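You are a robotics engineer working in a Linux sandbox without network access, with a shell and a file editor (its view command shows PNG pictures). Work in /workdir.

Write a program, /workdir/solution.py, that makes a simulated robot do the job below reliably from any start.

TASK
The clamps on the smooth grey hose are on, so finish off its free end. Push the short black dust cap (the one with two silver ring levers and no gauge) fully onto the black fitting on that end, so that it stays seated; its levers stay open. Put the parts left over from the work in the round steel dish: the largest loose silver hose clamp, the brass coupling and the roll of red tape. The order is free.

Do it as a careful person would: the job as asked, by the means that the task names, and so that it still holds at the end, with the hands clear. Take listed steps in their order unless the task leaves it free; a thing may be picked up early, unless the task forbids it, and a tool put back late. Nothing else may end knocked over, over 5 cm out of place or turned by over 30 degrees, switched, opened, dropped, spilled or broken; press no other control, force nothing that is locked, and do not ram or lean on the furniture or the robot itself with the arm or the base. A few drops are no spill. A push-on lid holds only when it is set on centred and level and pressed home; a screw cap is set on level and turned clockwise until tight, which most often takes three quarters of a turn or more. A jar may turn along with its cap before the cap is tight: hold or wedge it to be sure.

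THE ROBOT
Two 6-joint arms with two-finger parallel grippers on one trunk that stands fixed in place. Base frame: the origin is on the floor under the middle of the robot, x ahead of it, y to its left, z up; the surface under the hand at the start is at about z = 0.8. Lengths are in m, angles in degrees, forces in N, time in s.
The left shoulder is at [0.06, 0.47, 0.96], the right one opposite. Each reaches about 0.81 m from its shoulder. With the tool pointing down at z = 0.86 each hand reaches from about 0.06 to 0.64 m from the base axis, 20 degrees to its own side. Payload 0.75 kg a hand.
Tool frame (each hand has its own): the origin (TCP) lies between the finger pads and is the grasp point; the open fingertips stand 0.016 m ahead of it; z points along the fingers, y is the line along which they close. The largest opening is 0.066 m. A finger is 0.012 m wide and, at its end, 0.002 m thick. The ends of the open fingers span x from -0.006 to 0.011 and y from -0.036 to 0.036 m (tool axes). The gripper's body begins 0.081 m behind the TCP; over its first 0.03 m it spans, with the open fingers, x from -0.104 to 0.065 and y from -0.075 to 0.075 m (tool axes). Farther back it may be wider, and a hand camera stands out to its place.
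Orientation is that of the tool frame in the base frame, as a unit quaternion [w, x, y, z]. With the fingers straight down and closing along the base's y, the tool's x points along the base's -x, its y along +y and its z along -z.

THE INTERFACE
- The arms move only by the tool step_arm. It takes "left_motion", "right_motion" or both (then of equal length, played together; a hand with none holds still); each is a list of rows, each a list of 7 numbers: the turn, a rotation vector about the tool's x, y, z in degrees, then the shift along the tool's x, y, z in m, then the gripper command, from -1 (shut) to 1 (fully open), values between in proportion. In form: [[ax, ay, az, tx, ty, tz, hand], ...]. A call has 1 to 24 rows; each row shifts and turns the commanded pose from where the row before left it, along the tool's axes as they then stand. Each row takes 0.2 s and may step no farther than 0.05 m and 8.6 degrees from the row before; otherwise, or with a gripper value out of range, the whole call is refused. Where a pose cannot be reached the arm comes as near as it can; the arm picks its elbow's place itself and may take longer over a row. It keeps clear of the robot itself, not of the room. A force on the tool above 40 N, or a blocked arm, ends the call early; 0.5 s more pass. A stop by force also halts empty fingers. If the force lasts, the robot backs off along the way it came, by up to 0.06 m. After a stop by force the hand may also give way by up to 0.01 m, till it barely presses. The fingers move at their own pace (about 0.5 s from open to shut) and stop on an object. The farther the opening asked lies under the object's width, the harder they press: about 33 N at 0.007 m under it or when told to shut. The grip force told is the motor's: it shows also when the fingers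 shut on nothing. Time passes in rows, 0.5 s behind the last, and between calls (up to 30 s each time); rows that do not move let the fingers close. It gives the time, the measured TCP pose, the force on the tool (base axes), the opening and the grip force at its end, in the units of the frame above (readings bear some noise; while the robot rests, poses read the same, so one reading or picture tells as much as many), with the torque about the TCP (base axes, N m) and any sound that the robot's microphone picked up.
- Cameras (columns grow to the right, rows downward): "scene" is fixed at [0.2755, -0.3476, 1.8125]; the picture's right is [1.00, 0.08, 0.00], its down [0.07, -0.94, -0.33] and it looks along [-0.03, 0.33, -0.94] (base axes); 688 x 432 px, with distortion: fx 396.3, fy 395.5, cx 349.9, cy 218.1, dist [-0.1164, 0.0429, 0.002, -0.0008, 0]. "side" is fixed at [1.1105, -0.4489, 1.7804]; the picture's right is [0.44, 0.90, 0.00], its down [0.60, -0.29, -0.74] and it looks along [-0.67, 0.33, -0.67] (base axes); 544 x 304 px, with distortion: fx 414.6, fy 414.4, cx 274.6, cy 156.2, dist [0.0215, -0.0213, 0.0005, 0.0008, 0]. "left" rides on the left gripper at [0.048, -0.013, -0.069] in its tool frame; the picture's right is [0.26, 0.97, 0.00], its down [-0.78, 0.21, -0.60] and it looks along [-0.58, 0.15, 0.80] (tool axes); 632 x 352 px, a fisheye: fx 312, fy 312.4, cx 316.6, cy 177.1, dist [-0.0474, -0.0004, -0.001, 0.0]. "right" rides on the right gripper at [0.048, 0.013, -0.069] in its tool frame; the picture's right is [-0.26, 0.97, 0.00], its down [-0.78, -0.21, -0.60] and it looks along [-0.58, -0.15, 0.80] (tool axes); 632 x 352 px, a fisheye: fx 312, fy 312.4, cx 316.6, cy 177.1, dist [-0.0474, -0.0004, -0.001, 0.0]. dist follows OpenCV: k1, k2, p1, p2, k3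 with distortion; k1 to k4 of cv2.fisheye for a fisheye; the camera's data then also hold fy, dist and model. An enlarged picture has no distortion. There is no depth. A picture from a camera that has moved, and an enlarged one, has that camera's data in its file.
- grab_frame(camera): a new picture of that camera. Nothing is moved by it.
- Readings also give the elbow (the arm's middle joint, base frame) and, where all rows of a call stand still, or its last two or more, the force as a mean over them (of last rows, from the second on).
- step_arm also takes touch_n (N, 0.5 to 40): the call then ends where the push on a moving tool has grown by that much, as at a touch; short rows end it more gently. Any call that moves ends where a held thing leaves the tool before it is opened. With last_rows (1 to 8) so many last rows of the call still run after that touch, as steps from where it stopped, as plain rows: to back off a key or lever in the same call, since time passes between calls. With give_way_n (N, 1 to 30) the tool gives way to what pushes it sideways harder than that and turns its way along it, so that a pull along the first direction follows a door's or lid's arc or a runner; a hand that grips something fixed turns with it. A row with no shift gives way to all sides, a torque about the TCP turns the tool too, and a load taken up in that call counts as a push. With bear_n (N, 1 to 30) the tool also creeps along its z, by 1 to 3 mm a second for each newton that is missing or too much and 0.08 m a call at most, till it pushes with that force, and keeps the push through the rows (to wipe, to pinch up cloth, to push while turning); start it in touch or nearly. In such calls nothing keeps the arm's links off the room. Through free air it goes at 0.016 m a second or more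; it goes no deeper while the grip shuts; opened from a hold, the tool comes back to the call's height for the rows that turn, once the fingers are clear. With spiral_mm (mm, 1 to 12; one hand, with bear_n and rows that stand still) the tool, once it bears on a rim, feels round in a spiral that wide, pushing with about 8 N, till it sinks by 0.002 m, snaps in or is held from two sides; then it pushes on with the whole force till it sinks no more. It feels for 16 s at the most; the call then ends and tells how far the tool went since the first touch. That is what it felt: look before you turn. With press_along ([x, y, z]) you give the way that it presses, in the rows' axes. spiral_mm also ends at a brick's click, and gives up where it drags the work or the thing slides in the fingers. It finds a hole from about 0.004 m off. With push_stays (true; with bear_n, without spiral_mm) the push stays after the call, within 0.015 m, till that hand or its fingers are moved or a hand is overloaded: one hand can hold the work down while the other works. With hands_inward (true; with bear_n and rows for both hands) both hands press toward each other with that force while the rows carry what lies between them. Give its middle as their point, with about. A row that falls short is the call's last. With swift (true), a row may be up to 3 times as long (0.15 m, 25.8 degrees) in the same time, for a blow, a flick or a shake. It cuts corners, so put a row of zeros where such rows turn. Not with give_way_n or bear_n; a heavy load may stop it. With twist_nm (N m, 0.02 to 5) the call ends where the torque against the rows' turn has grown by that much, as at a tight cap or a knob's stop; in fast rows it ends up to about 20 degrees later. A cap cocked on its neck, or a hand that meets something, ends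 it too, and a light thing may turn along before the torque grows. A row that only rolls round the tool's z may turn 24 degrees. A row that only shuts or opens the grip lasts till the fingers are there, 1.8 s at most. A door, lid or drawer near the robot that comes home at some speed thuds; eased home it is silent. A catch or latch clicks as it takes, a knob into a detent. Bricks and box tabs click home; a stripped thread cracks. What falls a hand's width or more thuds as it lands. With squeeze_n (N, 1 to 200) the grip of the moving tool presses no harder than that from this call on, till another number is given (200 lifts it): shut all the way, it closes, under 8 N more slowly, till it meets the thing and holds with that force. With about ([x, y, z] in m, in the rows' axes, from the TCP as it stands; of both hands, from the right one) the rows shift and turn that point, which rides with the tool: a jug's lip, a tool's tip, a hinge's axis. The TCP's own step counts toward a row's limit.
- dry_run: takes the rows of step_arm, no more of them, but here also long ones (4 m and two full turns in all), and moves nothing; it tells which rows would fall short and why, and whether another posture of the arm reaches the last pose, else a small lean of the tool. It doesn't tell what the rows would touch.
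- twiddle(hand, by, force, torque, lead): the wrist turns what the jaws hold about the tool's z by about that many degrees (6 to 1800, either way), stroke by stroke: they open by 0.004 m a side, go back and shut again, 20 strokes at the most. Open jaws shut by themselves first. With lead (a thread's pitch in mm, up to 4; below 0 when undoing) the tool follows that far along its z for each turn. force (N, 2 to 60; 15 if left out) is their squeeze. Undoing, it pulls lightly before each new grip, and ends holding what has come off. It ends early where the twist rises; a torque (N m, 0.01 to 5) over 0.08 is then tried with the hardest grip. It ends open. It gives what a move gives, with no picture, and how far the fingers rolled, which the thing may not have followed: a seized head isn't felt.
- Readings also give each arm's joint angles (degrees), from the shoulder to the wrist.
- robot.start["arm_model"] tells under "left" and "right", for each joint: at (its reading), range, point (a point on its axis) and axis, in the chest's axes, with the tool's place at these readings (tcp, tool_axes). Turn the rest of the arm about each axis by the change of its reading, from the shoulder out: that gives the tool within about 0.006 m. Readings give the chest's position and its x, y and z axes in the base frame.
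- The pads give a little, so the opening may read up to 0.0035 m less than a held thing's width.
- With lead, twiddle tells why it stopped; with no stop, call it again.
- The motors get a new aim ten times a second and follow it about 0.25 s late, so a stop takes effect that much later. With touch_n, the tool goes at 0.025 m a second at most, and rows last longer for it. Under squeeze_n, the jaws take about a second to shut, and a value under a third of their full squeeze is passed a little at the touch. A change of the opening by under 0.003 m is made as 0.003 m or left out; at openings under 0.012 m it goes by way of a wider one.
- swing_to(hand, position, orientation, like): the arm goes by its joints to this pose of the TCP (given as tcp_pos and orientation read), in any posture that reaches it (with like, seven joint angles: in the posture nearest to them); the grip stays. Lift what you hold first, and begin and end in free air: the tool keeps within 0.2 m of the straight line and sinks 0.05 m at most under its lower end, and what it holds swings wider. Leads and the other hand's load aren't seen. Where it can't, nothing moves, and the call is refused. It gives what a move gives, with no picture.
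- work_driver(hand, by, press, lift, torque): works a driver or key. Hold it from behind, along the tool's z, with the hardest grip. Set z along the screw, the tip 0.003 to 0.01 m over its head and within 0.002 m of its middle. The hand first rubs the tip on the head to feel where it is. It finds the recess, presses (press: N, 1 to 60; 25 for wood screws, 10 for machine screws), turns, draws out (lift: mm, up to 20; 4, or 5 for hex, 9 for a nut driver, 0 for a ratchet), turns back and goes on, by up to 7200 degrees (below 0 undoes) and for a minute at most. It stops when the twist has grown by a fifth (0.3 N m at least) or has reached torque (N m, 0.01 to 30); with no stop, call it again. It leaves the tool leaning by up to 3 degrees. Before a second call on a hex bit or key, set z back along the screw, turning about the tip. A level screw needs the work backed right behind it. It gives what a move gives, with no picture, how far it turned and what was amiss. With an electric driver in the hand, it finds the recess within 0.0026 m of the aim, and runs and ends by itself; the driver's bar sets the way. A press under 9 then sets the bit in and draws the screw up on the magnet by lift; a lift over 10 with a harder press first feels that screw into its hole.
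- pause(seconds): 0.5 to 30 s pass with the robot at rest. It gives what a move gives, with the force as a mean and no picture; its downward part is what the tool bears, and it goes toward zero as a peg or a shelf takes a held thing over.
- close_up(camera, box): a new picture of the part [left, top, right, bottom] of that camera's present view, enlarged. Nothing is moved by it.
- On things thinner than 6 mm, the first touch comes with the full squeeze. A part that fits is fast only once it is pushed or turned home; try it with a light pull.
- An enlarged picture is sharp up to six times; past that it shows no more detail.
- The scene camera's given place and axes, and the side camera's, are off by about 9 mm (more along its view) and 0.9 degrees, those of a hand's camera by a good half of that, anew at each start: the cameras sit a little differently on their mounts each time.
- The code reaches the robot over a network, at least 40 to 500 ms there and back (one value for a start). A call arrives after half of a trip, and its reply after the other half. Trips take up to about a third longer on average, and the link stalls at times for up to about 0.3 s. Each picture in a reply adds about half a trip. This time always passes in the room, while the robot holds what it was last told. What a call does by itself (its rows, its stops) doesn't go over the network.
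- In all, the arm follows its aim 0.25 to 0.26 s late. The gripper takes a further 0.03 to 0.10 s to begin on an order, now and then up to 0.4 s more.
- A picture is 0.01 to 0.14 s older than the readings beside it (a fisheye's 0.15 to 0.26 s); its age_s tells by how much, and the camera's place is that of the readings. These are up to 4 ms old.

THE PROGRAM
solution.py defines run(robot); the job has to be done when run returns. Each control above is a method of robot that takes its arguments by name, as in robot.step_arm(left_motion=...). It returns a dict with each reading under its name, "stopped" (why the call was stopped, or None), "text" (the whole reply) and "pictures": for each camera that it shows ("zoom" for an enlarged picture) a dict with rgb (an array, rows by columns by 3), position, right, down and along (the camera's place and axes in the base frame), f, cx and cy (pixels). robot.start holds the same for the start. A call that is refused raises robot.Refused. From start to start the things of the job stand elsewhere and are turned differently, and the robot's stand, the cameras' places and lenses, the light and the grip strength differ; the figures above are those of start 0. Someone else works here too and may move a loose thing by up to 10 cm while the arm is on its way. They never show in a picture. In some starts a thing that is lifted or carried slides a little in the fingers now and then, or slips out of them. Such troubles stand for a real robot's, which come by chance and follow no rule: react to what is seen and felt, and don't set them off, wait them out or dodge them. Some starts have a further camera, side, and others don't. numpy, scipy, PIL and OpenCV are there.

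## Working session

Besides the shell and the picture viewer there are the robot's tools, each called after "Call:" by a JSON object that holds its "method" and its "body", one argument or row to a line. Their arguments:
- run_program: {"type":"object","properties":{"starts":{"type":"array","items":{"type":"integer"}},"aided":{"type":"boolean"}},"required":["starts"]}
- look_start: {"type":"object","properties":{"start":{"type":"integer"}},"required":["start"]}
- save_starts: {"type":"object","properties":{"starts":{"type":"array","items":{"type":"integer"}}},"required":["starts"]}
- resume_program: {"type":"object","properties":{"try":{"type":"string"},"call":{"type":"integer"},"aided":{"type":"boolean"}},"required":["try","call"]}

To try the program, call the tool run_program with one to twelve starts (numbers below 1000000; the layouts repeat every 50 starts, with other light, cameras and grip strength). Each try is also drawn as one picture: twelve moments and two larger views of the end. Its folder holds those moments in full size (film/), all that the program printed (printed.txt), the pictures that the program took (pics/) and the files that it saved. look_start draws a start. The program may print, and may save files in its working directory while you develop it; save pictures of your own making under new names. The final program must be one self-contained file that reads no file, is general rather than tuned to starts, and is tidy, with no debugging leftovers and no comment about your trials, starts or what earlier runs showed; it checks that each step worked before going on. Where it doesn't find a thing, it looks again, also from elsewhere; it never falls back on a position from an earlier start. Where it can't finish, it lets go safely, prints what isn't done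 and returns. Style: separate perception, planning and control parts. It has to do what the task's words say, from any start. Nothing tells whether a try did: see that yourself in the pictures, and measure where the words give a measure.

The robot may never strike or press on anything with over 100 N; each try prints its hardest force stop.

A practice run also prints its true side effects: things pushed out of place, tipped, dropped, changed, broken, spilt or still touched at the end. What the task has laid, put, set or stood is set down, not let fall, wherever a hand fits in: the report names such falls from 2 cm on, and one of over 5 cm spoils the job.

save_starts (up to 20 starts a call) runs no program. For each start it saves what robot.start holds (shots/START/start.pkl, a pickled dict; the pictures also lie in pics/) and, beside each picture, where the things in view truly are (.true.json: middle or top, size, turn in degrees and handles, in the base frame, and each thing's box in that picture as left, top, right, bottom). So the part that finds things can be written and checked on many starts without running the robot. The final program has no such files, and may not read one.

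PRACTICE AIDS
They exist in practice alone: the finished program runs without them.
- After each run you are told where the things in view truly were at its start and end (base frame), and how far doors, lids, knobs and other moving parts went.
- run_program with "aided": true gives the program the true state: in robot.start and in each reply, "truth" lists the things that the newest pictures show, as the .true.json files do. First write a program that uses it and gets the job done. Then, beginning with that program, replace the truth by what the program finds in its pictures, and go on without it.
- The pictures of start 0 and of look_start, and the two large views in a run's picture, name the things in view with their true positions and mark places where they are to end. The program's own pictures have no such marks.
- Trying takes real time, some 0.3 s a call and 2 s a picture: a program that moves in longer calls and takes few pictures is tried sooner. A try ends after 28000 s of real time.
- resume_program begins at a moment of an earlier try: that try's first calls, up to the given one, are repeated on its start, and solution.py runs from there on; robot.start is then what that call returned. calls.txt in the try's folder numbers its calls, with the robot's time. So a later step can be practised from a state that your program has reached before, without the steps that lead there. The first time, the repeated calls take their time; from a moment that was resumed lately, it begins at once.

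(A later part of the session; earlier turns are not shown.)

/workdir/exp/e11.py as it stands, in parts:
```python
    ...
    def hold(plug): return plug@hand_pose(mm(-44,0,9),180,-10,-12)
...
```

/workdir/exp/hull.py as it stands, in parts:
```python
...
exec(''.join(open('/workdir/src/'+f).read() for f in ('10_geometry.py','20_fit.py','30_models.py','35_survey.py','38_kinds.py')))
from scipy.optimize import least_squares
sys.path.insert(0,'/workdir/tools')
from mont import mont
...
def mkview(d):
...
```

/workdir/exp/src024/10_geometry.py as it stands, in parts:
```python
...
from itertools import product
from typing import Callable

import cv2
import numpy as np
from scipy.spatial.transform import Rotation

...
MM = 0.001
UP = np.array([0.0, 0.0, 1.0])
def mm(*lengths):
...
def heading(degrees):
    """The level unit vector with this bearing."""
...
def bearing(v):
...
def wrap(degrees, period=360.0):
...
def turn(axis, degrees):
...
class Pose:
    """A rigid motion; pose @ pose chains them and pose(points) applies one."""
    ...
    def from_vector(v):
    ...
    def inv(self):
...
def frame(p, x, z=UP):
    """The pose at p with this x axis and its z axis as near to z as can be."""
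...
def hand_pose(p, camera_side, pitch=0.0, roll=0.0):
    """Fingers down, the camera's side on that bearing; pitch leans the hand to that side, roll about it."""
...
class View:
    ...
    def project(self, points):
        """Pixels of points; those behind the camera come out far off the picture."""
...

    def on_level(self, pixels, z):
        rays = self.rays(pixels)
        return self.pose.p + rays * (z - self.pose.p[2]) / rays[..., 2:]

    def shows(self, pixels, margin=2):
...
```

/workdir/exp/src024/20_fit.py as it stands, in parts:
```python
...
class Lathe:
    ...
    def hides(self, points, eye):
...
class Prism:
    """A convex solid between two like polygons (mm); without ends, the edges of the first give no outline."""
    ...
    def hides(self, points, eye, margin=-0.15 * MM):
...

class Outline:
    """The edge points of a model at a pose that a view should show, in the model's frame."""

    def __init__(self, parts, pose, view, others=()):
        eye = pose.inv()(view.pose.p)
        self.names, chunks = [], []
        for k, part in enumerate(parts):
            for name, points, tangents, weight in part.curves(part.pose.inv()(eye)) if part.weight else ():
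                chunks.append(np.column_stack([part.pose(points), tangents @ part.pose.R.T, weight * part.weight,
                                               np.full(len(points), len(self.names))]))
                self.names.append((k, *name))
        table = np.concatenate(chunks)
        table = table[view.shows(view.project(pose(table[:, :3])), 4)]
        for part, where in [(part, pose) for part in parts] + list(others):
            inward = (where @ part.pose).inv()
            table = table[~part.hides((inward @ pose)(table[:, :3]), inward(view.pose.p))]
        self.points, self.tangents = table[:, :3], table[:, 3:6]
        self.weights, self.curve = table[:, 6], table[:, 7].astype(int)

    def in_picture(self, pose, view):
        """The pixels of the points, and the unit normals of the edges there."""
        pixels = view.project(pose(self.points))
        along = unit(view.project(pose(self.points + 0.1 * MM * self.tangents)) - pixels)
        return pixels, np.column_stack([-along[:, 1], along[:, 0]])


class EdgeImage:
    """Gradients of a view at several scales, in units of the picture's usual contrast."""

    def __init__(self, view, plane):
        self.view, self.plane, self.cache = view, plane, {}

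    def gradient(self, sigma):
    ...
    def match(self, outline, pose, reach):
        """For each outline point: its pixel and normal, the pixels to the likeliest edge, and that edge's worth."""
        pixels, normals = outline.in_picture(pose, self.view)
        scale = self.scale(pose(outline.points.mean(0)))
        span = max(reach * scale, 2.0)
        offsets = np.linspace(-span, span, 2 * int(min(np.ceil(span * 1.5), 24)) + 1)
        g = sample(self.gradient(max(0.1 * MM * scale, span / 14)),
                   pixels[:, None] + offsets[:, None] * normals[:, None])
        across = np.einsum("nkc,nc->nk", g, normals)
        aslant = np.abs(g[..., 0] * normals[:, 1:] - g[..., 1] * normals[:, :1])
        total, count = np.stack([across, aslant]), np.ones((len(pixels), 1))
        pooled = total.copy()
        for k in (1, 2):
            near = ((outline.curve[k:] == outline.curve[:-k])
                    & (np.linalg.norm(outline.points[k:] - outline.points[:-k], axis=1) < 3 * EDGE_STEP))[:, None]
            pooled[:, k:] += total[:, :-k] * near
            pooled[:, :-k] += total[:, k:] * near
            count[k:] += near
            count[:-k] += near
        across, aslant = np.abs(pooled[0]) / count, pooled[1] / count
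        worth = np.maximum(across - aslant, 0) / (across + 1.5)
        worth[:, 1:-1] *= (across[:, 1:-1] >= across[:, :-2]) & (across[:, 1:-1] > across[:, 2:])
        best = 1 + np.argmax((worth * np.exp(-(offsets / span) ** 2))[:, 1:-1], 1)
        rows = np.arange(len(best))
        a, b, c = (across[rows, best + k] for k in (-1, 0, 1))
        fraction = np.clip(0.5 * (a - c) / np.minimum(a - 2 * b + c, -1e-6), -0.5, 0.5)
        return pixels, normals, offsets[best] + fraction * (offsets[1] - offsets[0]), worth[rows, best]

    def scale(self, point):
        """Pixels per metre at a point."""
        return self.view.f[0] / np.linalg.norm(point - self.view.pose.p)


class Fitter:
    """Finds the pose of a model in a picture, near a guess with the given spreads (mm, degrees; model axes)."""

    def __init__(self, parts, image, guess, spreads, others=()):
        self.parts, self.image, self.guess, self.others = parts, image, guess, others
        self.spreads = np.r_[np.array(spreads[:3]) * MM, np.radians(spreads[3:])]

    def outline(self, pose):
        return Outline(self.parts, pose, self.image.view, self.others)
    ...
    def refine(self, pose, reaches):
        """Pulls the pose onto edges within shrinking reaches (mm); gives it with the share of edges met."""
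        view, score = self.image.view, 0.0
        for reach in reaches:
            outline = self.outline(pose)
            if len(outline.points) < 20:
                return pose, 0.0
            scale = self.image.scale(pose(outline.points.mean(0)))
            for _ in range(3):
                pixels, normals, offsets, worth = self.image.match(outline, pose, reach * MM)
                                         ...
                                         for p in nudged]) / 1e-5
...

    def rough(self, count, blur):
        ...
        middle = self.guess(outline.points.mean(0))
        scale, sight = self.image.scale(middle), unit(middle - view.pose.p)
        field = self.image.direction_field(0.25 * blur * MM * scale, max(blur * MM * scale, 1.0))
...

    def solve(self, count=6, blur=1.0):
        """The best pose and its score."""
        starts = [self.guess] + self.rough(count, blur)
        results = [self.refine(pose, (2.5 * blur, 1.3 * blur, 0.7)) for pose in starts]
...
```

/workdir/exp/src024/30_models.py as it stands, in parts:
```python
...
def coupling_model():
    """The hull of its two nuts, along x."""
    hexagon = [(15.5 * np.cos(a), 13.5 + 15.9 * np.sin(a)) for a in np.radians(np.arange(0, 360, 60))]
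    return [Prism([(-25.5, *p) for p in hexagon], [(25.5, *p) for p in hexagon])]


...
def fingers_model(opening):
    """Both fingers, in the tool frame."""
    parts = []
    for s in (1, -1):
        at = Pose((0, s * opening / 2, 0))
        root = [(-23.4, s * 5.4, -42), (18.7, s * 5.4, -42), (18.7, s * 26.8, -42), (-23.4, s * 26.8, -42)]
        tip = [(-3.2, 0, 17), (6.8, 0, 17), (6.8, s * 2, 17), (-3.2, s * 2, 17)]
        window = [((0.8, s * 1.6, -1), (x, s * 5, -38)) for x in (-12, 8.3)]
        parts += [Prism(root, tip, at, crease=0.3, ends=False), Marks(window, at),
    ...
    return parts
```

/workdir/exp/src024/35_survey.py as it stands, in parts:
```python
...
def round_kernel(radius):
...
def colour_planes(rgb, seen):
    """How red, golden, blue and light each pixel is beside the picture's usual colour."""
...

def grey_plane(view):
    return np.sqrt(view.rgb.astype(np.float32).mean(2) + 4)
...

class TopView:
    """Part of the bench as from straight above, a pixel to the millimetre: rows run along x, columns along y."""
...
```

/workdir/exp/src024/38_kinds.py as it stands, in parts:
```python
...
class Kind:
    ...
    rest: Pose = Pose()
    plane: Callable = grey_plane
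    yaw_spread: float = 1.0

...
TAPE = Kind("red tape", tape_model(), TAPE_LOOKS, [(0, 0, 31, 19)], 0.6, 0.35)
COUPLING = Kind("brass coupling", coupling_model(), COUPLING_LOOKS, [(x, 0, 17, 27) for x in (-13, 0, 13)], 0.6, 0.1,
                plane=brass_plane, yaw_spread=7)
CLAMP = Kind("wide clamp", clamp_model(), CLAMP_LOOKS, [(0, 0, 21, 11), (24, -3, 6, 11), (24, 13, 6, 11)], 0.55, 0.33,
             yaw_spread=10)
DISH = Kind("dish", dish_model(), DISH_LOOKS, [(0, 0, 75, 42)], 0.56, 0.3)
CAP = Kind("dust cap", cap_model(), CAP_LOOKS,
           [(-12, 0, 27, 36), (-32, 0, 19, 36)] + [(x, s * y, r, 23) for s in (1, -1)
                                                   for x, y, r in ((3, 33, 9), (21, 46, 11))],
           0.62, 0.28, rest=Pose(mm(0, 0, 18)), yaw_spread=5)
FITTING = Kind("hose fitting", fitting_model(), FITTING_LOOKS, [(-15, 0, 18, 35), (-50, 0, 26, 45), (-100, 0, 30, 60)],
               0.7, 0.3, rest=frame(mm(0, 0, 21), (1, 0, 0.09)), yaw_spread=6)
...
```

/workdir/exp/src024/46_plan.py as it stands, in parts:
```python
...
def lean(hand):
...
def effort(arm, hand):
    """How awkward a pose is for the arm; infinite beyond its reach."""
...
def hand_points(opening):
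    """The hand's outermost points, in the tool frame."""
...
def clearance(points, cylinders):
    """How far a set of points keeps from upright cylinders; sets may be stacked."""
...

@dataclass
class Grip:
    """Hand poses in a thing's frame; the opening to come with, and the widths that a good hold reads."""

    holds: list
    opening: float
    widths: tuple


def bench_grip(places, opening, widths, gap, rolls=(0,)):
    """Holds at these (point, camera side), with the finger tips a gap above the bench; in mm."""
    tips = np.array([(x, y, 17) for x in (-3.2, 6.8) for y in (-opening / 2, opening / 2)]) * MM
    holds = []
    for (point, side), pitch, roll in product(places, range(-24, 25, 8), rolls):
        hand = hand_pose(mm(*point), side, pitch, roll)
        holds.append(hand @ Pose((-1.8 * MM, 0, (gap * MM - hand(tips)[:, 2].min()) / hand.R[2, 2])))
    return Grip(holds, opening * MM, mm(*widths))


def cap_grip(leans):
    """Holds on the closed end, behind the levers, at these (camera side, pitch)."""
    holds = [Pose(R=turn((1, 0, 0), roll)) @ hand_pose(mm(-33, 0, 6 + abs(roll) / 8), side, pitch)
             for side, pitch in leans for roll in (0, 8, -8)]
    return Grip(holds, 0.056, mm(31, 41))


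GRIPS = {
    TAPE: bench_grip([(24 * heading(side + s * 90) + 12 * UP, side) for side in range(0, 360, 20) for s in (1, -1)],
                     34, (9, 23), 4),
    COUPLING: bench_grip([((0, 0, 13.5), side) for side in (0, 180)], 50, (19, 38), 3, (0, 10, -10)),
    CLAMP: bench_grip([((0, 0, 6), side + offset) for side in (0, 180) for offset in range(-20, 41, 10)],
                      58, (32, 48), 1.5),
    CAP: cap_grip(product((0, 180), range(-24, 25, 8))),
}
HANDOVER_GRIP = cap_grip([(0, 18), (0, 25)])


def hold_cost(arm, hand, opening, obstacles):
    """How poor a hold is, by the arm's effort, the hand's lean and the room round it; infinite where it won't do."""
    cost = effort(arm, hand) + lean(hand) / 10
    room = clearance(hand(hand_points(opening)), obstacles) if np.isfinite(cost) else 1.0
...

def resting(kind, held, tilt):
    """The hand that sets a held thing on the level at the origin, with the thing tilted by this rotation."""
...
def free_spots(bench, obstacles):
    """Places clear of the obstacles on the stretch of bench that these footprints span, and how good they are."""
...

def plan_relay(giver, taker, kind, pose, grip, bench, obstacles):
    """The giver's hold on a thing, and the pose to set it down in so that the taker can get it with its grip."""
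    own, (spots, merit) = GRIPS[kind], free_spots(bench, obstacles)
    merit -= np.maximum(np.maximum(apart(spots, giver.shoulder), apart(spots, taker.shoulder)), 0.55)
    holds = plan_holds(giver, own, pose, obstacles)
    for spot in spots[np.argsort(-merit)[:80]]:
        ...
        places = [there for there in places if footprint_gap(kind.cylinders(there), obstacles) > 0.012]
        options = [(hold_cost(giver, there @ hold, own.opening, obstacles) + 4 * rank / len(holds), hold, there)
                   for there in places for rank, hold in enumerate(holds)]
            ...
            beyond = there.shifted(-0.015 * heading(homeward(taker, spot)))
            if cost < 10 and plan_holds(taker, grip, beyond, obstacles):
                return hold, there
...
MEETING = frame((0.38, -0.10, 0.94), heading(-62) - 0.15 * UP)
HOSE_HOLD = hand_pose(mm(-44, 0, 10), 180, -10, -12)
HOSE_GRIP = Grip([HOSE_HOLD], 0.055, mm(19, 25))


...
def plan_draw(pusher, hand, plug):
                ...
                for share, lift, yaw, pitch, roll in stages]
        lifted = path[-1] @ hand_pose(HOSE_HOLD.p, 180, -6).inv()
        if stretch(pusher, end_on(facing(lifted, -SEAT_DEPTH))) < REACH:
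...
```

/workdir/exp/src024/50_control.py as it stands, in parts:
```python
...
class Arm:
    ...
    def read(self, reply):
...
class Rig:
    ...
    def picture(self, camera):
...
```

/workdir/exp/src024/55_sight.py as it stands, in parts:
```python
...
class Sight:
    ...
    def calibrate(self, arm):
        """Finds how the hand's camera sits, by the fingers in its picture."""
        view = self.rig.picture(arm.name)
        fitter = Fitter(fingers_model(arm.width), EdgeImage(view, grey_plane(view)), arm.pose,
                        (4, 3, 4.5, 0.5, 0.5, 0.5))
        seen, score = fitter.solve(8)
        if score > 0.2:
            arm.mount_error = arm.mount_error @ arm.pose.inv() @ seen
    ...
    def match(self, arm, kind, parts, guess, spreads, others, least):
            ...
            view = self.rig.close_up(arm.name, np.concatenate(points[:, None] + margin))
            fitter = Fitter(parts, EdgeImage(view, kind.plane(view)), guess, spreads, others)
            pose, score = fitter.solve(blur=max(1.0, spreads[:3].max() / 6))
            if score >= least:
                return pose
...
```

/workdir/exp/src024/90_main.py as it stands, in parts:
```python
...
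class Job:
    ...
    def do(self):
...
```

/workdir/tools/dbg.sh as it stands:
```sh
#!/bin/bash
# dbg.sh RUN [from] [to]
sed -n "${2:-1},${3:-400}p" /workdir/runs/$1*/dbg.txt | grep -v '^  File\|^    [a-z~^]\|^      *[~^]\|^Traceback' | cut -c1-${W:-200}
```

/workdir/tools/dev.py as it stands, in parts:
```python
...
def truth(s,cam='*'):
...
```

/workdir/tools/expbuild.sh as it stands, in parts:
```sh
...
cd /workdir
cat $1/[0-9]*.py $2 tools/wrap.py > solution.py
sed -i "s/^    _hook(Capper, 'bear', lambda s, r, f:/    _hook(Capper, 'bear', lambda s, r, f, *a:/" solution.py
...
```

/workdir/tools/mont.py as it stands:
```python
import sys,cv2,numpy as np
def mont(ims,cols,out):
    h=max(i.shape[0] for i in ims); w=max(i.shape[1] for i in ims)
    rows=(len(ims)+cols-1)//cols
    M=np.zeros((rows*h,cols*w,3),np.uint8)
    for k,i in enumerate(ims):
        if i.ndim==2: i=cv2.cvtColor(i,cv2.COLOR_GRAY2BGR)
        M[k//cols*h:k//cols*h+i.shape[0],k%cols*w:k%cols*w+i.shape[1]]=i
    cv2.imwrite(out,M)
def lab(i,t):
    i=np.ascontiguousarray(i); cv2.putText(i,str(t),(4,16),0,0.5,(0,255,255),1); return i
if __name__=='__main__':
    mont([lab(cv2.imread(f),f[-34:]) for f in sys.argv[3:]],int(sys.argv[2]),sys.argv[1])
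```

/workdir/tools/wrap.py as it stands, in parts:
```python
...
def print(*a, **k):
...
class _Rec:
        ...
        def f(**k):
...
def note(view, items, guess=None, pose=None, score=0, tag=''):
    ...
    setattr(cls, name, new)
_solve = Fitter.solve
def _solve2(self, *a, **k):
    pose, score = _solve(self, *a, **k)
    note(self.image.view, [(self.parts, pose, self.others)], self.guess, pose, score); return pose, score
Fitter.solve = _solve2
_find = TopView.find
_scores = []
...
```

View /workdir/v/a.png

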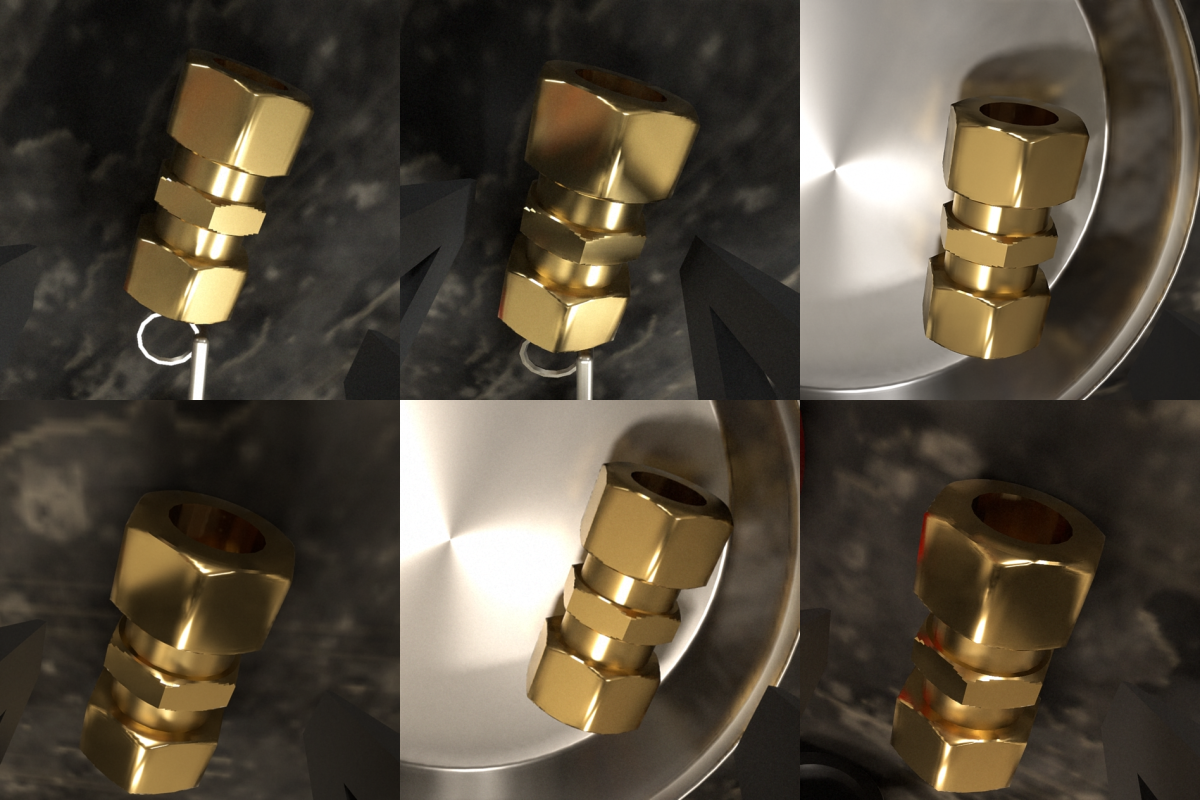

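```bash
cd /workdir && python3 - <<'E'
import re
def sub(path, old, new, count=1):
    s=open(path).read()
    assert old in s, (path, old)
    open(path,'w').write(s.replace(old,new,count))

sub('src/10_geometry.py','from scipy.spatial.transform import Rotation','from scipy.optimize import least_squares\nfrom scipy.spatial.transform import Rotation')

# --- fit: shared helpers
sub('src/20_fit.py','''class Outline:
    """The edge points''','''def in_sight(points, view, solids):
    """Which points the view shows, and none of the solids, each a (part, pose), hides."""
    seen = view.shows(view.project(points), 4)
    for part, pose in solids:
        inward = (pose @ part.pose).inv()
        seen[seen] = ~part.hides(inward(points[seen]), inward(view.pose.p))
    return seen


def in_units(spreads):
    """Three spreads in mm and three in degrees, as metres and radians."""
    return np.r_[mm(*spreads[:3]), np.radians(spreads[3:])]


class Outline:
    """The edge points''')
sub('src/20_fit.py','''        table = table[view.shows(view.project(pose(table[:, :3])), 4)]
        for part, where in [(part, pose) for part in parts] + list(others):
            inward = (where @ part.pose).inv()
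            table = table[~part.hides((inward @ pose)(table[:, :3]), inward(view.pose.p))]
''','''        table = table[in_sight(pose(table[:, :3]), view, [(part, pose) for part in parts] + list(others))]
''')
sub('src/20_fit.py','''    def __init__(self, view, plane):
        self.view, self.plane, self.cache = view, plane, {}
''','''    def __init__(self, view):
        self.view, self.cache = view, {}
        self.plane = np.sqrt(view.rgb.astype(np.float32).mean(2) + 4)
''')
sub('src/20_fit.py','''        scale = self.scale(pose(outline.points.mean(0)))
        span''','''        scale = self.view.scale(pose(outline.points.mean(0)))
        span''')
sub('src/20_fit.py','''
    def scale(self, point):
        """Pixels per metre at a point."""
        return self.view.f[0] / np.linalg.norm(point - self.view.pose.p)
''','')
sub('src/10_geometry.py','''    def on_level(self, pixels, z):
        rays = self.rays(pixels)
        return self.pose.p + rays * (z - self.pose.p[2]) / rays[..., 2:]
''','''    def scale(self, point):
        """Pixels per metre at a point."""
        return self.f[0] / np.linalg.norm(point - self.pose.p)
''')
sub('src/20_fit.py','self.image.scale(pose(outline.points.mean(0)))','view.scale(pose(outline.points.mean(0)))')
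sub('src/20_fit.py','self.image.scale(middle)','view.scale(middle)')
sub('src/20_fit.py','''    def __init__(self, parts, image, guess, spreads, others=()):
        self.parts, self.image, self.guess, self.others = parts, image, guess, others
        self.spreads = np.r_[np.array(spreads[:3]) * MM, np.radians(spreads[3:])]
''','''    def __init__(self, parts, view, guess, spreads, others=()):
        self.parts, self.image, self.guess, self.others = parts, EdgeImage(view), guess, others
        self.spreads = in_units(spreads)
''')
sub('src/20_fit.py','''    def solve(self, count=6, blur=1.0):
        """The best pose and its score."""
''','''    def solve(self, count=6):
        """The best pose and its score."""
        blur = max(1.0, self.spreads[:3].max() / (6 * MM))
''')
sub('src/20_fit.py','class Fitter:','class EdgeFitter:')

# --- models
sub('src/30_models.py','''    hexagon = [(15.5 * np.cos(a), 13.5 + 15.9 * np.sin(a)) for a in np.radians(np.arange(0, 360, 60))]
    return [Prism([(-25.5, *p) for p in hexagon], [(25.5, *p) for p in hexagon])]
''','''    parts = []
    for end, radius, step in ((25.2, 15.3, 60), (26, 13.8, 30)):
        section = [(radius * np.cos(a), 13.5 + radius * np.sin(a)) for a in np.radians(np.arange(30, 390, step))]
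        parts.append(Prism([(-end, *p) for p in section], [(end, *p) for p in section]))
    return parts
''')

# --- survey
s=open('src/35_survey.py').read()
a=s.index('def grey_plane'); b=s.index('class TopView')
s=s[:a]+'''class BrassFitter:
    """Like EdgeFitter, for a convex model of prisms: matches its extent to that of the largest golden patch."""

    WAYS = np.array([heading(degrees)[:2] for degrees in range(0, 360, 10)])

    def __init__(self, parts, view, guess, spreads, others=()):
        self.parts, self.view, self.guess, self.others = parts, view, guess, others
        self.corners = np.concatenate([part.pose(part.corners) for part in parts])
        self.spreads = in_units(spreads)

    def patch(self):
        gold = colour_planes(self.view.rgb, self.view.rgb.max(2) > 0)["gold"] > 0.9
        gold = cv2.morphologyEx(gold.astype(np.uint8), cv2.MORPH_OPEN, round_kernel(3))
        gold = cv2.morphologyEx(gold, cv2.MORPH_CLOSE, round_kernel(9))
        patches = cv2.findContours(gold, cv2.RETR_EXTERNAL, cv2.CHAIN_APPROX_SIMPLE)[0]
        return max(patches, key=cv2.contourArea)[:, 0] if patches else np.zeros((1, 2))

    def pose(self, stray):
        return self.guess @ Pose.from_vector(stray * self.spreads)

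    def reaches(self, stray):
        """How far each corner lies along each way in the picture."""
        return self.view.project(self.pose(stray)(self.corners)) @ self.WAYS.T

    def solve(self):
        """The best pose and its score."""
        extent, pixels_per_mm = (self.patch() @ self.WAYS.T).max(0), self.view.scale(self.guess.p) * MM

        def misses(stray):
            return ((self.reaches(stray).max(0) - extent) / pixels_per_mm)[seen]

        def residuals(stray):
            return np.r_[0.6 * np.arcsinh(misses(stray) / noise), stray]

        best = np.zeros(6)
        for noise in (6, 2, 0.7):
            seen = in_sight(self.pose(best)(self.corners), self.view, self.others)[self.reaches(best).argmax(0)]
            best = least_squares(residuals, best).x
        return self.pose(best), float(np.exp(-(misses(best) / 1.5) ** 2).sum() / max(seen.sum(), len(seen) / 2))


'''+s[b:]
open('src/35_survey.py','w').write(s)

sub('src/38_kinds.py','    plane: Callable = grey_plane\n','    fitter: type = EdgeFitter\n')
sub('src/38_kinds.py','''0.6, 0.1,
                plane=brass_plane,''','''0.6, 0.4,
                fitter=BrassFitter,''')
sub('src/10_geometry.py','from typing import Callable\n','')
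sub('src/55_sight.py','''        view = self.rig.picture(arm.name)
        fitter = Fitter(fingers_model(arm.width), EdgeImage(view, grey_plane(view)), arm.pose,
                        (4, 3, 4.5, 0.5, 0.5, 0.5))
        seen, score = fitter.solve(8)
''','''        view = self.rig.picture(arm.name)
        seen, score = EdgeFitter(fingers_model(arm.width), view, arm.pose, (4, 3, 4.5, 0.5, 0.5, 0.5)).solve(8)
''')
sub('src/55_sight.py','''            fitter = Fitter(parts, EdgeImage(view, kind.plane(view)), guess, spreads, others)
            pose, score = fitter.solve(blur=max(1.0, spreads[:3].max() / 6))
''','''            pose, score = kind.fitter(parts, view, guess, spreads, others).solve()
''')
sub('tools/wrap.py','''_solve = Fitter.solve
def _solve2(self, *a, **k):
    pose, score = _solve(self, *a, **k)
    note(self.image.view, [(self.parts, pose, self.others)], self.guess, pose, score); return pose, score
Fitter.solve = _solve2
''','''def _watch(cls):
    old = cls.solve
    def solve(self, *a, **k):
        pose, score = old(self, *a, **k)
        note(self.view if cls is BrassFitter else self.image.view, [(self.parts, pose, self.others)], self.guess, pose, score); return pose, score
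    cls.solve = solve
_watch(EdgeFitter); _watch(BrassFitter)
''')
E
grep -n "on_level" src/*.py
cat > /tmp/h.py <<'E'
exec(open('/workdir/exp/hull.py').read().split("if __name__")[0])
for i,d in enumerate(D):
    v=mkview(d); g=Pose(*d['guess']); oth=[(p,Pose(*d['hand'])) for p in fingers_model(d['w'])]
    sp=np.r_[d['spreads'][:3]/MM,np.degrees(d['spreads'][3:])]
    t=time.time(); pose,score=BrassFitter(COUPLING.parts,v,g,sp,oth).solve()
    print(i,d['run'][2:],'sp%.0f %.2f'%(sp[0],score),np.round(pose.p,3),'y%.0f'%bearing(pose.R[:,0]),'%.1fs'%(time.time()-t),end=' || ' if i%2==0 else '\n')
E
python3 /tmp/h.py; cat tools/dev.py
```

```text
0 1_start7 sp8 0.99 [0.304 0.004 0.796] y116 0.1s || 1 1_start7 sp3 0.90 [0.306 0.005 0.798] y116 0.1s
2 1_start7 sp3 0.93 [0.306 0.004 0.799] y116 0.1s || 3 2_start1 sp8 0.78 [0.275 0.063 0.795] y57 0.0s
4 2_start1 sp3 0.98 [0.276 0.062 0.796] y57 0.0s || 5 2_start1 sp3 0.98 [0.276 0.061 0.796] y57 0.0s
6 2_start1 sp6 0.75 [0.371 0.307 0.813] y152 0.0s || 7 2_start20 sp8 0.99 [0.341 0.033 0.797] y88 0.1s
8 2_start20 sp3 0.97 [0.34  0.034 0.797] y88 0.0s || 9 2_start20 sp3 0.98 [0.34  0.034 0.798] y88 0.0s
10 2_start20 sp6 0.74 [0.45  0.21  0.814] y153 0.1s || 11 2_start23 sp8 0.98 [0.357 0.12  0.798] y58 0.0s
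12 2_start23 sp3 0.96 [0.357 0.122 0.799] y58 0.0s || 13 2_start23 sp3 0.98 [0.357 0.122 0.799] y58 0.1s
14 2_start23 sp6 0.86 [0.422 0.371 0.812] y153 0.1s || 15 2_start6 sp8 0.96 [ 0.257 -0.018  0.797] y73 0.1s
16 2_start6 sp3 0.91 [ 0.255 -0.015  0.799] y73 0.0s || 17 2_start6 sp3 0.94 [ 0.256 -0.014  0.8  ] y74 0.1s
18 2_start6 sp6 0.78 [0.376 0.254 0.814] y151 0.0s || 19 3_start12 sp8 0.98 [0.37  0.085 0.797] y167 0.1s
20 3_start12 sp3 0.93 [0.373 0.085 0.799] y167 0.1s || 21 3_start12 sp3 0.97 [0.373 0.087 0.798] y167 0.0s
22 3_start12 sp6 0.74 [0.449 0.286 0.813] y152 0.1s || 23 3_start20 sp8 0.99 [0.341 0.033 0.796] y88 0.0s
24 3_start20 sp3 0.97 [0.34  0.034 0.797] y88 0.1s || 25 3_start20 sp3 0.99 [0.34  0.034 0.798] y88 0.0s
26 3_start20 sp6 0.78 [0.45  0.208 0.814] y151 0.1s || 27 3_start28 sp8 0.97 [0.316 0.045 0.797] y46 0.1s
28 3_start28 sp3 0.94 [0.314 0.043 0.798] y46 0.1s || 29 3_start28 sp3 0.98 [0.313 0.043 0.799] y43 0.0s
30 3_start28 sp6 0.61 [0.399 0.282 0.816] y141 0.1s || 31 3_start34 sp8 0.99 [ 0.339 -0.051  0.797] y119 0.0s
32 3_start34 sp3 0.96 [ 0.341 -0.048  0.797] y119 0.0s || 33 3_start34 sp3 0.94 [ 0.342 -0.047  0.798] y120 0.0s
34 3_start34 sp6 0.88 [0.429 0.202 0.815] y144 0.0s || 35 4_start10 sp8 0.92 [0.394 0.062 0.795] y40 0.1s
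36 4_start10 sp3 0.93 [0.392 0.066 0.796] y40 0.0s || 37 4_start10 sp3 0.93 [0.394 0.068 0.796] y40 0.0s
38 4_start10 sp6 0.70 [0.462 0.286 0.815] y92 0.1s || 39 4_start24 sp8 0.99 [ 0.294 -0.045  0.795] y152 0.0s
40 4_start24 sp3 0.90 [ 0.296 -0.044  0.797] y152 0.1s || 41 4_start24 sp3 0.87 [ 0.297 -0.045  0.797] y151 0.1s
42 4_start24 sp20 0.00 [0.385 0.198 0.814] y0 0.1s || 43 4_start24 sp40 0.00 [0.385 0.198 0.814] y0 0.1s
44 4_start25 sp8 0.98 [ 0.332 -0.051  0.801] y4 0.0s || 45 4_start25 sp3 0.96 [ 0.334 -0.05   0.801] y4 0.1s
46 4_start25 sp3 0.98 [ 0.333 -0.05   0.803] y4 0.1s || 47 4_start25 sp6 0.57 [0.395 0.16  0.82 ] y-100 0.0s
48 4_start34 sp8 0.99 [ 0.339 -0.051  0.796] y119 0.0s || 49 4_start34 sp3 0.96 [ 0.341 -0.047  0.796] y119 0.0s
50 4_start34 sp3 0.95 [ 0.342 -0.046  0.796] y119 0.0s || 51 4_start8 sp8 0.97 [0.296 0.091 0.796] y128 0.0s
52 4_start8 sp3 0.91 [0.3   0.09  0.802] y130 0.1s || 53 4_start8 sp3 0.91 [0.3   0.091 0.801] y130 0.1s
54 4_start8 sp6 0.81 [0.418 0.22  0.813] y85 0.1s || 55 4_start9 sp8 0.98 [0.285 0.02  0.788] y129 0.1s
56 4_start9 sp3 0.14 [0.281 0.002 0.782] y120 0.1s || 57 4_start9 sp6 0.18 [ 0.278 -0.013  0.782] y121 0.1s
58 4_start9 sp8 0.98 [ 0.288 -0.041  0.791] y120 0.1s || 59 4_start9 sp3 0.92 [ 0.279 -0.041  0.791] y120 0.1s
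60 4_start9 sp3 0.91 [ 0.278 -0.041  0.791] y119 0.1s || 61 4_start9 sp6 0.85 [0.421 0.217 0.813] y103 0.1s
import sys,glob,json,pickle,os
sys.path.insert(0,'/workdir/tools')
from mont import mont,lab
for _f in sorted(glob.glob('/workdir/src/[0-8]*.py')): exec(compile(open(_f).read(),_f,'exec'))
np.set_printoptions(precision=4,suppress=True,linewidth=170)
def start(s): return pickle.load(open(f'/workdir/shots/{s}/start.pkl','rb'))
def truth(s,cam='*'):
    T={}
    for f in glob.glob(f'/workdir/shots/{s}/pics/000_{cam}.true.json'):
        for t in json.load(open(f))['things']: T[t['name']]=t
    return T
def loadpic(f):
    d=json.load(open(f[:-4]+'.json')); d['rgb']=cv2.imread(f)[...,::-1].copy(); return d
def ortho(v,x0,x1,y0,y1,z,res=0.001,grid=0.05):
    # picture up = +x, left = +y
    xs=np.arange(x1,x0,-res); ys=np.arange(y1,y0,-res)
    P=np.stack(np.broadcast_arrays(xs[:,None],ys[None,:],z),-1)
    im=sample(v.rgb,v.project(P))[...,::-1].copy()
    im=(255*(im/255.)**0.6).astype(np.uint8)
    if grid:
        for x in np.arange(np.ceil(x0/grid)*grid,x1,grid):
            for y in np.arange(np.ceil(y0/grid)*grid,y1,grid):
                cv2.circle(im,(int(round((y1-y)/res)),int(round((x1-x)/res))),1,(0,255,0),-1)
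            cv2.putText(im,'%.2f'%x,(0,int((x1-x)/res)),0,0.35,(0,255,0))
        for y in np.arange(np.ceil(y0/grid)*grid,y1,grid*2): cv2.putText(im,'%.2f'%y,(int((y1-y)/res)-12,im.shape[0]-3),0,0.35,(0,255,0))
    return im
def gam(im,g=0.7): return (255*(im/255.)**g).astype(np.uint8)
def sheet(fs,cols,size,out='/workdir/v/a.png',g=0.7):
    ims=[]
    for f in fs:
        im=cv2.imread(f); k=size/im.shape[1]
        ims.append(lab(cv2.resize(gam(im,g),None,fx=k,fy=k,interpolation=cv2.INTER_AREA),f.split('/')[-3][-9:]+' '+f.split('/')[-1][:-4]))
    mont(ims,cols,out)
def overlay(view,items,g=0.6,k=1):
    im=gam(view.rgb[...,::-1],g).copy()
    if k!=1: im=cv2.resize(im,None,fx=k,fy=k,interpolation=cv2.INTER_CUBIC if k>1 else cv2.INTER_AREA)
    for j,it in enumerate(items):
        parts,pose=it[:2]; o=Outline(parts,pose,view,it[2] if len(it)>2 else ())
        for p in view.project(pose(o.points)):
            cv2.circle(im,(int(round((p[0]+.5)*k-.5)),int(round((p[1]+.5)*k-.5))),0 if k<1 else 1,[(0,255,0),(255,100,255),(255,255,0)][j%3],-1)
    return im
exec(open('/workdir/tools/kin.py').read())
def runpics(run):
    """[(file, call index, camera asked, last readings)] for the pictures the program took"""
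    L=pickle.load(open(run+'/log.pkl','rb')); fs=sorted(f for f in glob.glob(run+'/pics/*.png') if not os.path.basename(f).startswith('000_')); out=[]; last=L[0][2]
    calls=[]
    for i,(n,k,r) in enumerate(L):
        if 'clock' in r and 'left_tcp_pos' in r: last=r
        if i and r['pictures']: calls.append((i,k.get('camera'),last))
    return [(f,*c) for f,c in zip(fs[len(fs)-len(calls):],calls)]
```

```bash
cd /workdir && python3 - <<'E'
def sub(path, old, new, count=1):
    s=open(path).read()
    assert old in s, (path, old)
    open(path,'w').write(s.replace(old,new,count))
P='src/46_plan.py'
s=open(P).read()
a=s.index('@dataclass\nclass Grip'); b=s.index('def resting(')
s=s[:a]+'''@dataclass
class Hold:
    """A hand's pose in a thing's frame, the opening to come with, the widths it should read, and its drawback."""

    hand: Pose
    opening: float
    widths: tuple
    drawback: float = 0.0


def bench_holds(places, opening, widths, gap, rolls=(0,), drawback=0.0):
    """Holds at these (point, camera side), with the finger tips a gap above the bench; in mm."""
    tips = np.array([(x, y, 17) for x in (-3.2, 6.8) for y in (-opening / 2, opening / 2)]) * MM
    holds = []
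    for (point, side), pitch, roll in product(places, range(-32, 33, 8), rolls):
        hand = hand_pose(mm(*point), side, pitch, roll)
        hand = hand @ Pose((-1.8 * MM, 0, (gap * MM - hand(tips)[:, 2].min()) / hand.R[2, 2]))
        holds.append(Hold(hand, opening * MM, mm(*widths), drawback))
    return holds


def cap_holds(leans):
    """Holds on the closed end, behind the levers, at these (camera side, pitch)."""
    return [Hold(Pose(R=turn((1, 0, 0), roll)) @ hand_pose(mm(-33, 0, 6 + abs(roll) / 8), side, pitch),
                 0.056, mm(31, 41)) for side, pitch in leans for roll in (0, 8, -8)]


HOLDS = {
    TAPE: bench_holds([(24 * heading(side + s * 90) + 12 * UP, side) for side in range(0, 360, 20) for s in (1, -1)],
                      34, (9, 23), 4),
    COUPLING: bench_holds([((0, 0, 13.5), side) for side in (90, 270)], 66, (47, 55), 4.5)
    + bench_holds([((0, 0, 13.5), side) for side in (0, 180)], 50, (19, 23.5), 4, (0, 10, -10), drawback=2.5),
    CLAMP: bench_holds([((0, 0, 6), side + offset) for side in (0, 180) for offset in range(-20, 41, 10)],
                       58, (32, 48), 1.5)
    + bench_holds([((4.3, 0, 6), side) for side in (90, 270)], 64, (43, 53), 1.5, drawback=1.5),
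    CAP: cap_holds(product((0, 180), range(-24, 25, 8))),
}
HANDOVER_HOLDS = cap_holds([(0, 18), (0, 25)])


def hold_cost(arm, hold, pose, obstacles):
    """How poor a hold is, by the arm's effort, the hand's lean and the room round it; infinite where it won't do."""
    hand = pose @ hold.hand
    cost = hold.drawback + effort(arm, hand) + lean(hand) / 10
    room = clearance(hand(hand_points(hold.opening)), obstacles) if np.isfinite(cost) else 1.0
    return cost + max(0.012 - room, 0) / 0.0015 if room > -0.003 else np.inf


def plan_holds(arm, holds, pose, obstacles):
    """Those of the holds that this arm can take on a thing at this pose, the best first."""
    costs = [hold_cost(arm, hold, pose, obstacles) for hold in holds]
    return [holds[i] for i in np.argsort(costs) if np.isfinite(costs[i])]


'''+s[b:]
open(P,'w').write(s)
sub(P,'''def plan_relay(giver, taker, kind, pose, grip, bench, obstacles):
    """The giver's hold on a thing, and the pose to set it down in so that the taker can get it with its grip."""
    own, (spots, merit) = GRIPS[kind], free_spots(bench, obstacles)
''','''def plan_relay(giver, taker, kind, pose, wanted, bench, obstacles):
    """The giver's hold on a thing, and the pose to set it down in so that the taker can get a wanted hold."""
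    spots, merit = free_spots(bench, obstacles)
''')
sub(P,'plan_holds(giver, own, pose, obstacles)','plan_holds(giver, HOLDS[kind], pose, obstacles)')
sub(P,'hold_cost(giver, there @ hold, own.opening, obstacles)','hold_cost(giver, hold, there, obstacles)')
sub(P,'plan_holds(taker, grip, beyond, obstacles)','plan_holds(taker, wanted, beyond, obstacles)')
sub(P,'''HOSE_HOLD = hand_pose(mm(-44, 0, 10), 180, -10, -12)
HOSE_GRIP = Grip([HOSE_HOLD], 0.055, mm(19, 25))
''','''HOSE_HOLD = Hold(hand_pose(mm(-44, 0, 10), 180, -10, -12), 0.055, mm(19, 25))
''')
sub(P,'hand_pose(HOSE_HOLD.p, 180, -6)','hand_pose(HOSE_HOLD.hand.p, 180, -6)')
E
cat > /tmp/pl.py <<'E'
exec(open('/workdir/tools/dev.py').read())
import time,types
N={'insulating tape':TAPE,'brass coupling':COUPLING,'wide hose clamp':CLAMP,'steel parts dish':DISH,'dust cap':CAP,'cam adapter':FITTING}
def true_places(T):
    out={}
    for n,k in N.items():
        if n not in T: continue
        t=T[n]; c=np.array(t['centre']); c[2]=0.8; yaw=t['yaw']
        if k is CAP: yaw+=90; c+=0.024*heading(yaw)
        if k is FITTING: yaw-=90; c+=0.033*heading(yaw)
        if k is CLAMP: c-=0.0045*heading(yaw)
        out[k]=frame(c,heading(yaw))@k.rest
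    return out
if __name__=='__main__':
  import collections
  R=collections.defaultdict(list)
  for s in range(40):
    T=truth(s)
    for n,t in T.items():
        if 'size' in t: R[n].append(t['centre'][:2])
  for n,v in R.items(): print(n,len(v),np.min(v,0),np.max(v,0))
E
python3 /tmp/pl.py
```

```text
wide hose clamp 40 [ 0.373 -0.061] [0.501 0.189]
steel parts dish 40 [0.299 0.164] [0.441 0.34 ]
cam adapter 40 [ 0.478 -0.331] [ 0.528 -0.23 ]
brass coupling 40 [ 0.248 -0.047] [0.399 0.163]
insulating tape 40 [ 0.257 -0.259] [0.394 0.024]
dust cap 40 [ 0.369 -0.07 ] [0.419 0.03 ]
nut driver 40 [ 0.528 -0.028] [0.578 0.072]
gauge coupler 39 [0.532 0.24 ] [0.582 0.34 ]
timber offcut 6 [ 0.64  -0.314] [ 0.69  -0.214]
hose clamp 7 [0.622 0.31 ] [0.672 0.36 ]
```

View /workdir/shots/8/pics/000_scene.png

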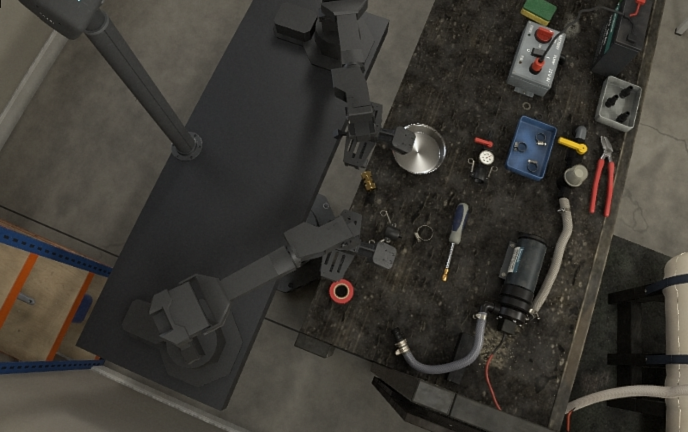

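```bash
cd /workdir && cat > /tmp/f.py <<'E'
import pickle,glob,numpy as np,re
# force and aim offset just before each shutting
for run in sorted(glob.glob('/workdir/runs/02[1-4]*')):
    L=pickle.load(open(run+'/log.pkl','rb')); last=L[0][2]; op={'left':1,'right':1}; out=[]
    for i,(n,k,r) in enumerate(L):
        if n=='step_arm':
            for h in op:
                m=k.get(h+'_motion')
                if m:
                    g=m[-1][6]
                    if g==-1 and op[h]>-1 and last[h+'_tcp_pos'][2]<0.86: out.append('%s z%.3f fz%.0f>%.0f w%.0f'%(h[0],last[h+'_tcp_pos'][2],last[h+'_ft_force'][2],r[h+'_ft_force'][2],r[h+'_gripper_width']*1000))
                    op[h]=g
        if 'left_tcp_pos' in r: last=r
    print(run.split('/')[-1],' | '.join(out))
E
python3 /tmp/f.py; W=200 tools/dbg.sh 024_start24 | head -30
```

```text
021_start7 l z0.818 fz2>1 w20 | l z0.825 fz3>2 w43 | r z0.819 fz6>9 w14 | l z0.817 fz-1>-1 w14 | r z0.823 fz3>3 w36 | r z0.828 fz4>5 w22
022_start1 l z0.817 fz7>12 w28 | l z0.818 fz5>6 w42 | r z0.821 fz6>6 w13 | l z0.818 fz5>10 w13 | r z0.828 fz4>2 w37 | r z0.828 fz2>2 w22
022_start20 l z0.819 fz1>1 w22 | l z0.822 fz2>2 w42 | r z0.821 fz3>4 w13 | l z0.819 fz6>6 w13 | r z0.825 fz3>4 w36 | r z0.828 fz3>5 w22 | r z0.829 fz5>3 w26
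022_start23 l z0.825 fz6>5 w22 | l z0.821 fz6>6 w43 | l z0.825 fz4>3 w14 | r z0.826 fz2>3 w37 | r z0.828 fz-4>0 w22
022_start6 l z0.819 fz-5>0 w21 | l z0.823 fz2>2 w43 | l z0.824 fz2>2 w14 | r z0.821 fz2>5 w36 | r z0.828 fz2>3 w22
023_start12 l z0.823 fz13>8 w21 | l z0.821 fz6>2 w43 | r z0.820 fz6>7 w13 | l z0.820 fz1>3 w13 | r z0.821 fz4>3 w36 | r z0.826 fz1>8 w27
023_start20 l z0.819 fz-3>0 w22 | l z0.824 fz2>2 w42 | r z0.822 fz1>5 w13 | l z0.820 fz5>3 w13 | r z0.824 fz4>2 w36 | r z0.828 fz5>11 w22
023_start28 l z0.826 fz15>12 w22 | l z0.821 fz2>3 w43 | l z0.823 fz3>2 w14 | r z0.819 fz2>2 w36 | r z0.827 fz-1>1 w23
023_start34 l z0.826 fz4>3 w22 | l z0.828 fz4>4 w43 | r z0.823 fz5>2 w14 | l z0.821 fz6>5 w14 | r z0.822 fz3>4 w36 | r z0.826 fz-6>1 w26 | r z0.828 fz3>2 w22
024_start10 l z0.820 fz4>3 w21 | l z0.826 fz2>3 w43 | r z0.827 fz4>4 w13 | l z0.819 fz5>5 w14 | r z0.827 fz4>4 w37 | r z0.828 fz0>1 w22
024_start24 r z0.816 fz23>-1 w44 | l z0.822 fz4>4 w43 | r z0.818 fz6>5 w13 | l z0.818 fz5>4 w14 | r z0.818 fz2>1 w36 | r z0.825 fz-2>-1 w26 | r z0.829 fz5>6 w23
024_start25 l z0.827 fz4>8 w22 | l z0.823 fz4>2 w43 | r z0.822 fz4>4 w13 | l z0.826 fz3>3 w13 | r z0.824 fz5>4 w36 | r z0.824 fz-2>1 w26 | r z0.829 fz4>2 w22 | r z0.828 fz3>1 w22
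024_start34 l z0.824 fz6>3 w25 | l z0.829 fz3>3 w43 | r z0.821 fz4>8 w14 | l z0.822 fz2>2 w13 | r z0.820 fz0>0 w36 | r z0.826 fz-1>0 w26 | r z0.828 fz5>4 w23
024_start8 l z0.825 fz16>11 w27 | r z0.819 fz6>6 w14 | l z0.823 fz2>2 w14 | r z0.826 fz2>2 w37 | r z0.830 fz-5>-0 w22
024_start9 l z0.819 fz4>4 w21 | r z0.819 fz3>4 w43 | l z0.817 fz5>8 w43 | r z0.819 fz5>6 w13 | l z0.814 fz4>5 w13 | r z0.823 fz4>3 w36 | r z0.829 fz-4>0 w26 | r z0.829 fz1>2 w22
  fit1  score 0.45 moved [-3.3  2.6 -2.3] [-0.3 -0.2 -0. ] at [0.348 0.086 1.029] yaw 179.9 pitch 0.3
  fit2  score 0.50 moved [ 1.1  1.3 -1. ] [0.2 0.3 0.3] at [ 0.317 -0.155  1.029] yaw 179.8 pitch 0.7
[2] look_round [coupling dish fitting] [coupling clamp tape cap]
     [6] search: {dish: 0.98, fitting: 0.9, cap: 0.95, coupling: 1.0, clamp: 0.86, tape: 0.99} dish(0.386 0.190 0.800 y0 p0) fitting(0.456 -0.310 0.821 y136 p5) cap(0.345 -0.074 0.818 y180 p0) couplin
[6] stow coupling
[6] inspect L coupling
     [8] spot: {coupling: 0.98, cap: 0.92, clamp: 0.86, tape: 0.56}(0.301 -0.039 0.800 y150 p0)
[8] inspect L coupling
     [10] spot: {coupling: 0.99, cap: 0.93, clamp: 0.86, tape: 0.57}(0.301 -0.036 0.800 y150 p0)
[11] inspect R coupling
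     [13] spot: {coupling: 0.97, cap: 0.85, clamp: 0.37, tape: 0.09}(0.294 -0.043 0.800 y150 p0)
  fit3  score 0.59 moved [  0.3   0.4 -15.6] [ 0.5 -1.9  1.9] at [ 0.294 -0.043  0.784] yaw 151.9 pitch 1.9
  fit4  score 0.37 moved [-0.6 -0.6 -0.8] [-0.1  0.4 -1. ] at [ 0.295 -0.043  0.784] yaw 150.9 pitch 1.5
  fit5  score 0.34 moved [-0.6  0.8 -0.7] [ 0.2 -0.  -0.2] at [ 0.295 -0.044  0.783] yaw 150.8 pitch 1.5
   [29] step_arm stopped in row 1 (right hand): the force on the tool passed its limit at 53 N (the reading []
   MISHAP in close_on stopped in row 1 (right hand): the force on the tool passed its limit at 53 N (the readings are from after the stop); the commanded pose is now the me
While dealing with the brass coupling: stopped in row 1 (right hand): the force on the tool passed its limit at 53 N (the readings are from after the stop); the commanded pose is now the measured one.
[29] look_round [coupling] [coupling clamp tape cap]
     [34] search: {cap: 0.94, coupling: 0.47, clamp: 0.86, tape: 0.99} dish(0.386 0.190 0.800 y0 p0) fitting(0.456 -0.310 0.821 y136 p5) cap(0.345 -0.074 0.818 y180 p0) clamp(0.431 0.046 0.800 y15 p0)
     [37] search: {coupling: 0.46} dish(0.386 0.190 0.800 y0 p0) fitting(0.456 -0.310 0.821 y136 p5) cap(0.345 -0.074 0.818 y180 p0) clamp(0.431 0.046 0.800 y15 p0) tape(0.290 -0.180 0.800 y0 p0)
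     [39] search: {coupling: 0.02} dish(0.386 0.190 0.800 y0 p0) fitting(0.456 -0.310 0.821 y136 p5) cap(0.345 -0.074 0.818 y180 p0) clamp(0.431 0.046 0.800 y15 p0) tape(0.290 -0.180 0.800 y0 p0)
     [42] search: {coupling: 0.52} dish(0.386 0.190 0.800 y0 p0) fitting(0.456 -0.310 0.821 y136 p5) cap(0.345 -0.074 0.818 y180 p0) clamp(0.431 0.046 0.800 y15 p0) tape(0.290 -0.180 0.800 y0 p0)
   [44] step_arm  ['heard: thud, thud, thud, thud']
     [46] search: {coupling: 0.58} dish(0.386 0.190 0.800 y0 p0) fitting(0.456 -0.310 0.821 y136 p5) cap(0.345 -0.074 0.818 y180 p0) clamp(0.431 0.046 0.800 y15 p0) tape(0.290 -0.180 0.800 y0 p0)
     [49] search: {coupling: 0.49} dish(0.386 0.190 0.800 y0 p0) fitting(0.456 -0.310 0.821 y136 p5) cap(0.345 -0.074 0.818 y180 p0) clamp(0.431 0.046 0.800 y15 p0) tape(0.290 -0.180 0.800 y0 p0)
[50] stow coupling
  fit6  score 0.73 moved [-1.   7.8 -2.2] [ 1.4  0.7 -0. ] at [0.385 0.198 0.798] yaw 0.0 pitch -0.7
  fit7  score 0.00 moved [0. 0. 0.] [0. 0. 0.] at [0.385 0.198 0.814] yaw 0.0 pitch 0.0
  fit8  score 0.00 moved [0. 0. 0.] [0. 0. 0.] at [0.385 0.198 0.814] yaw 0.0 pitch 0.0
     [54] look_in_dish: 
```

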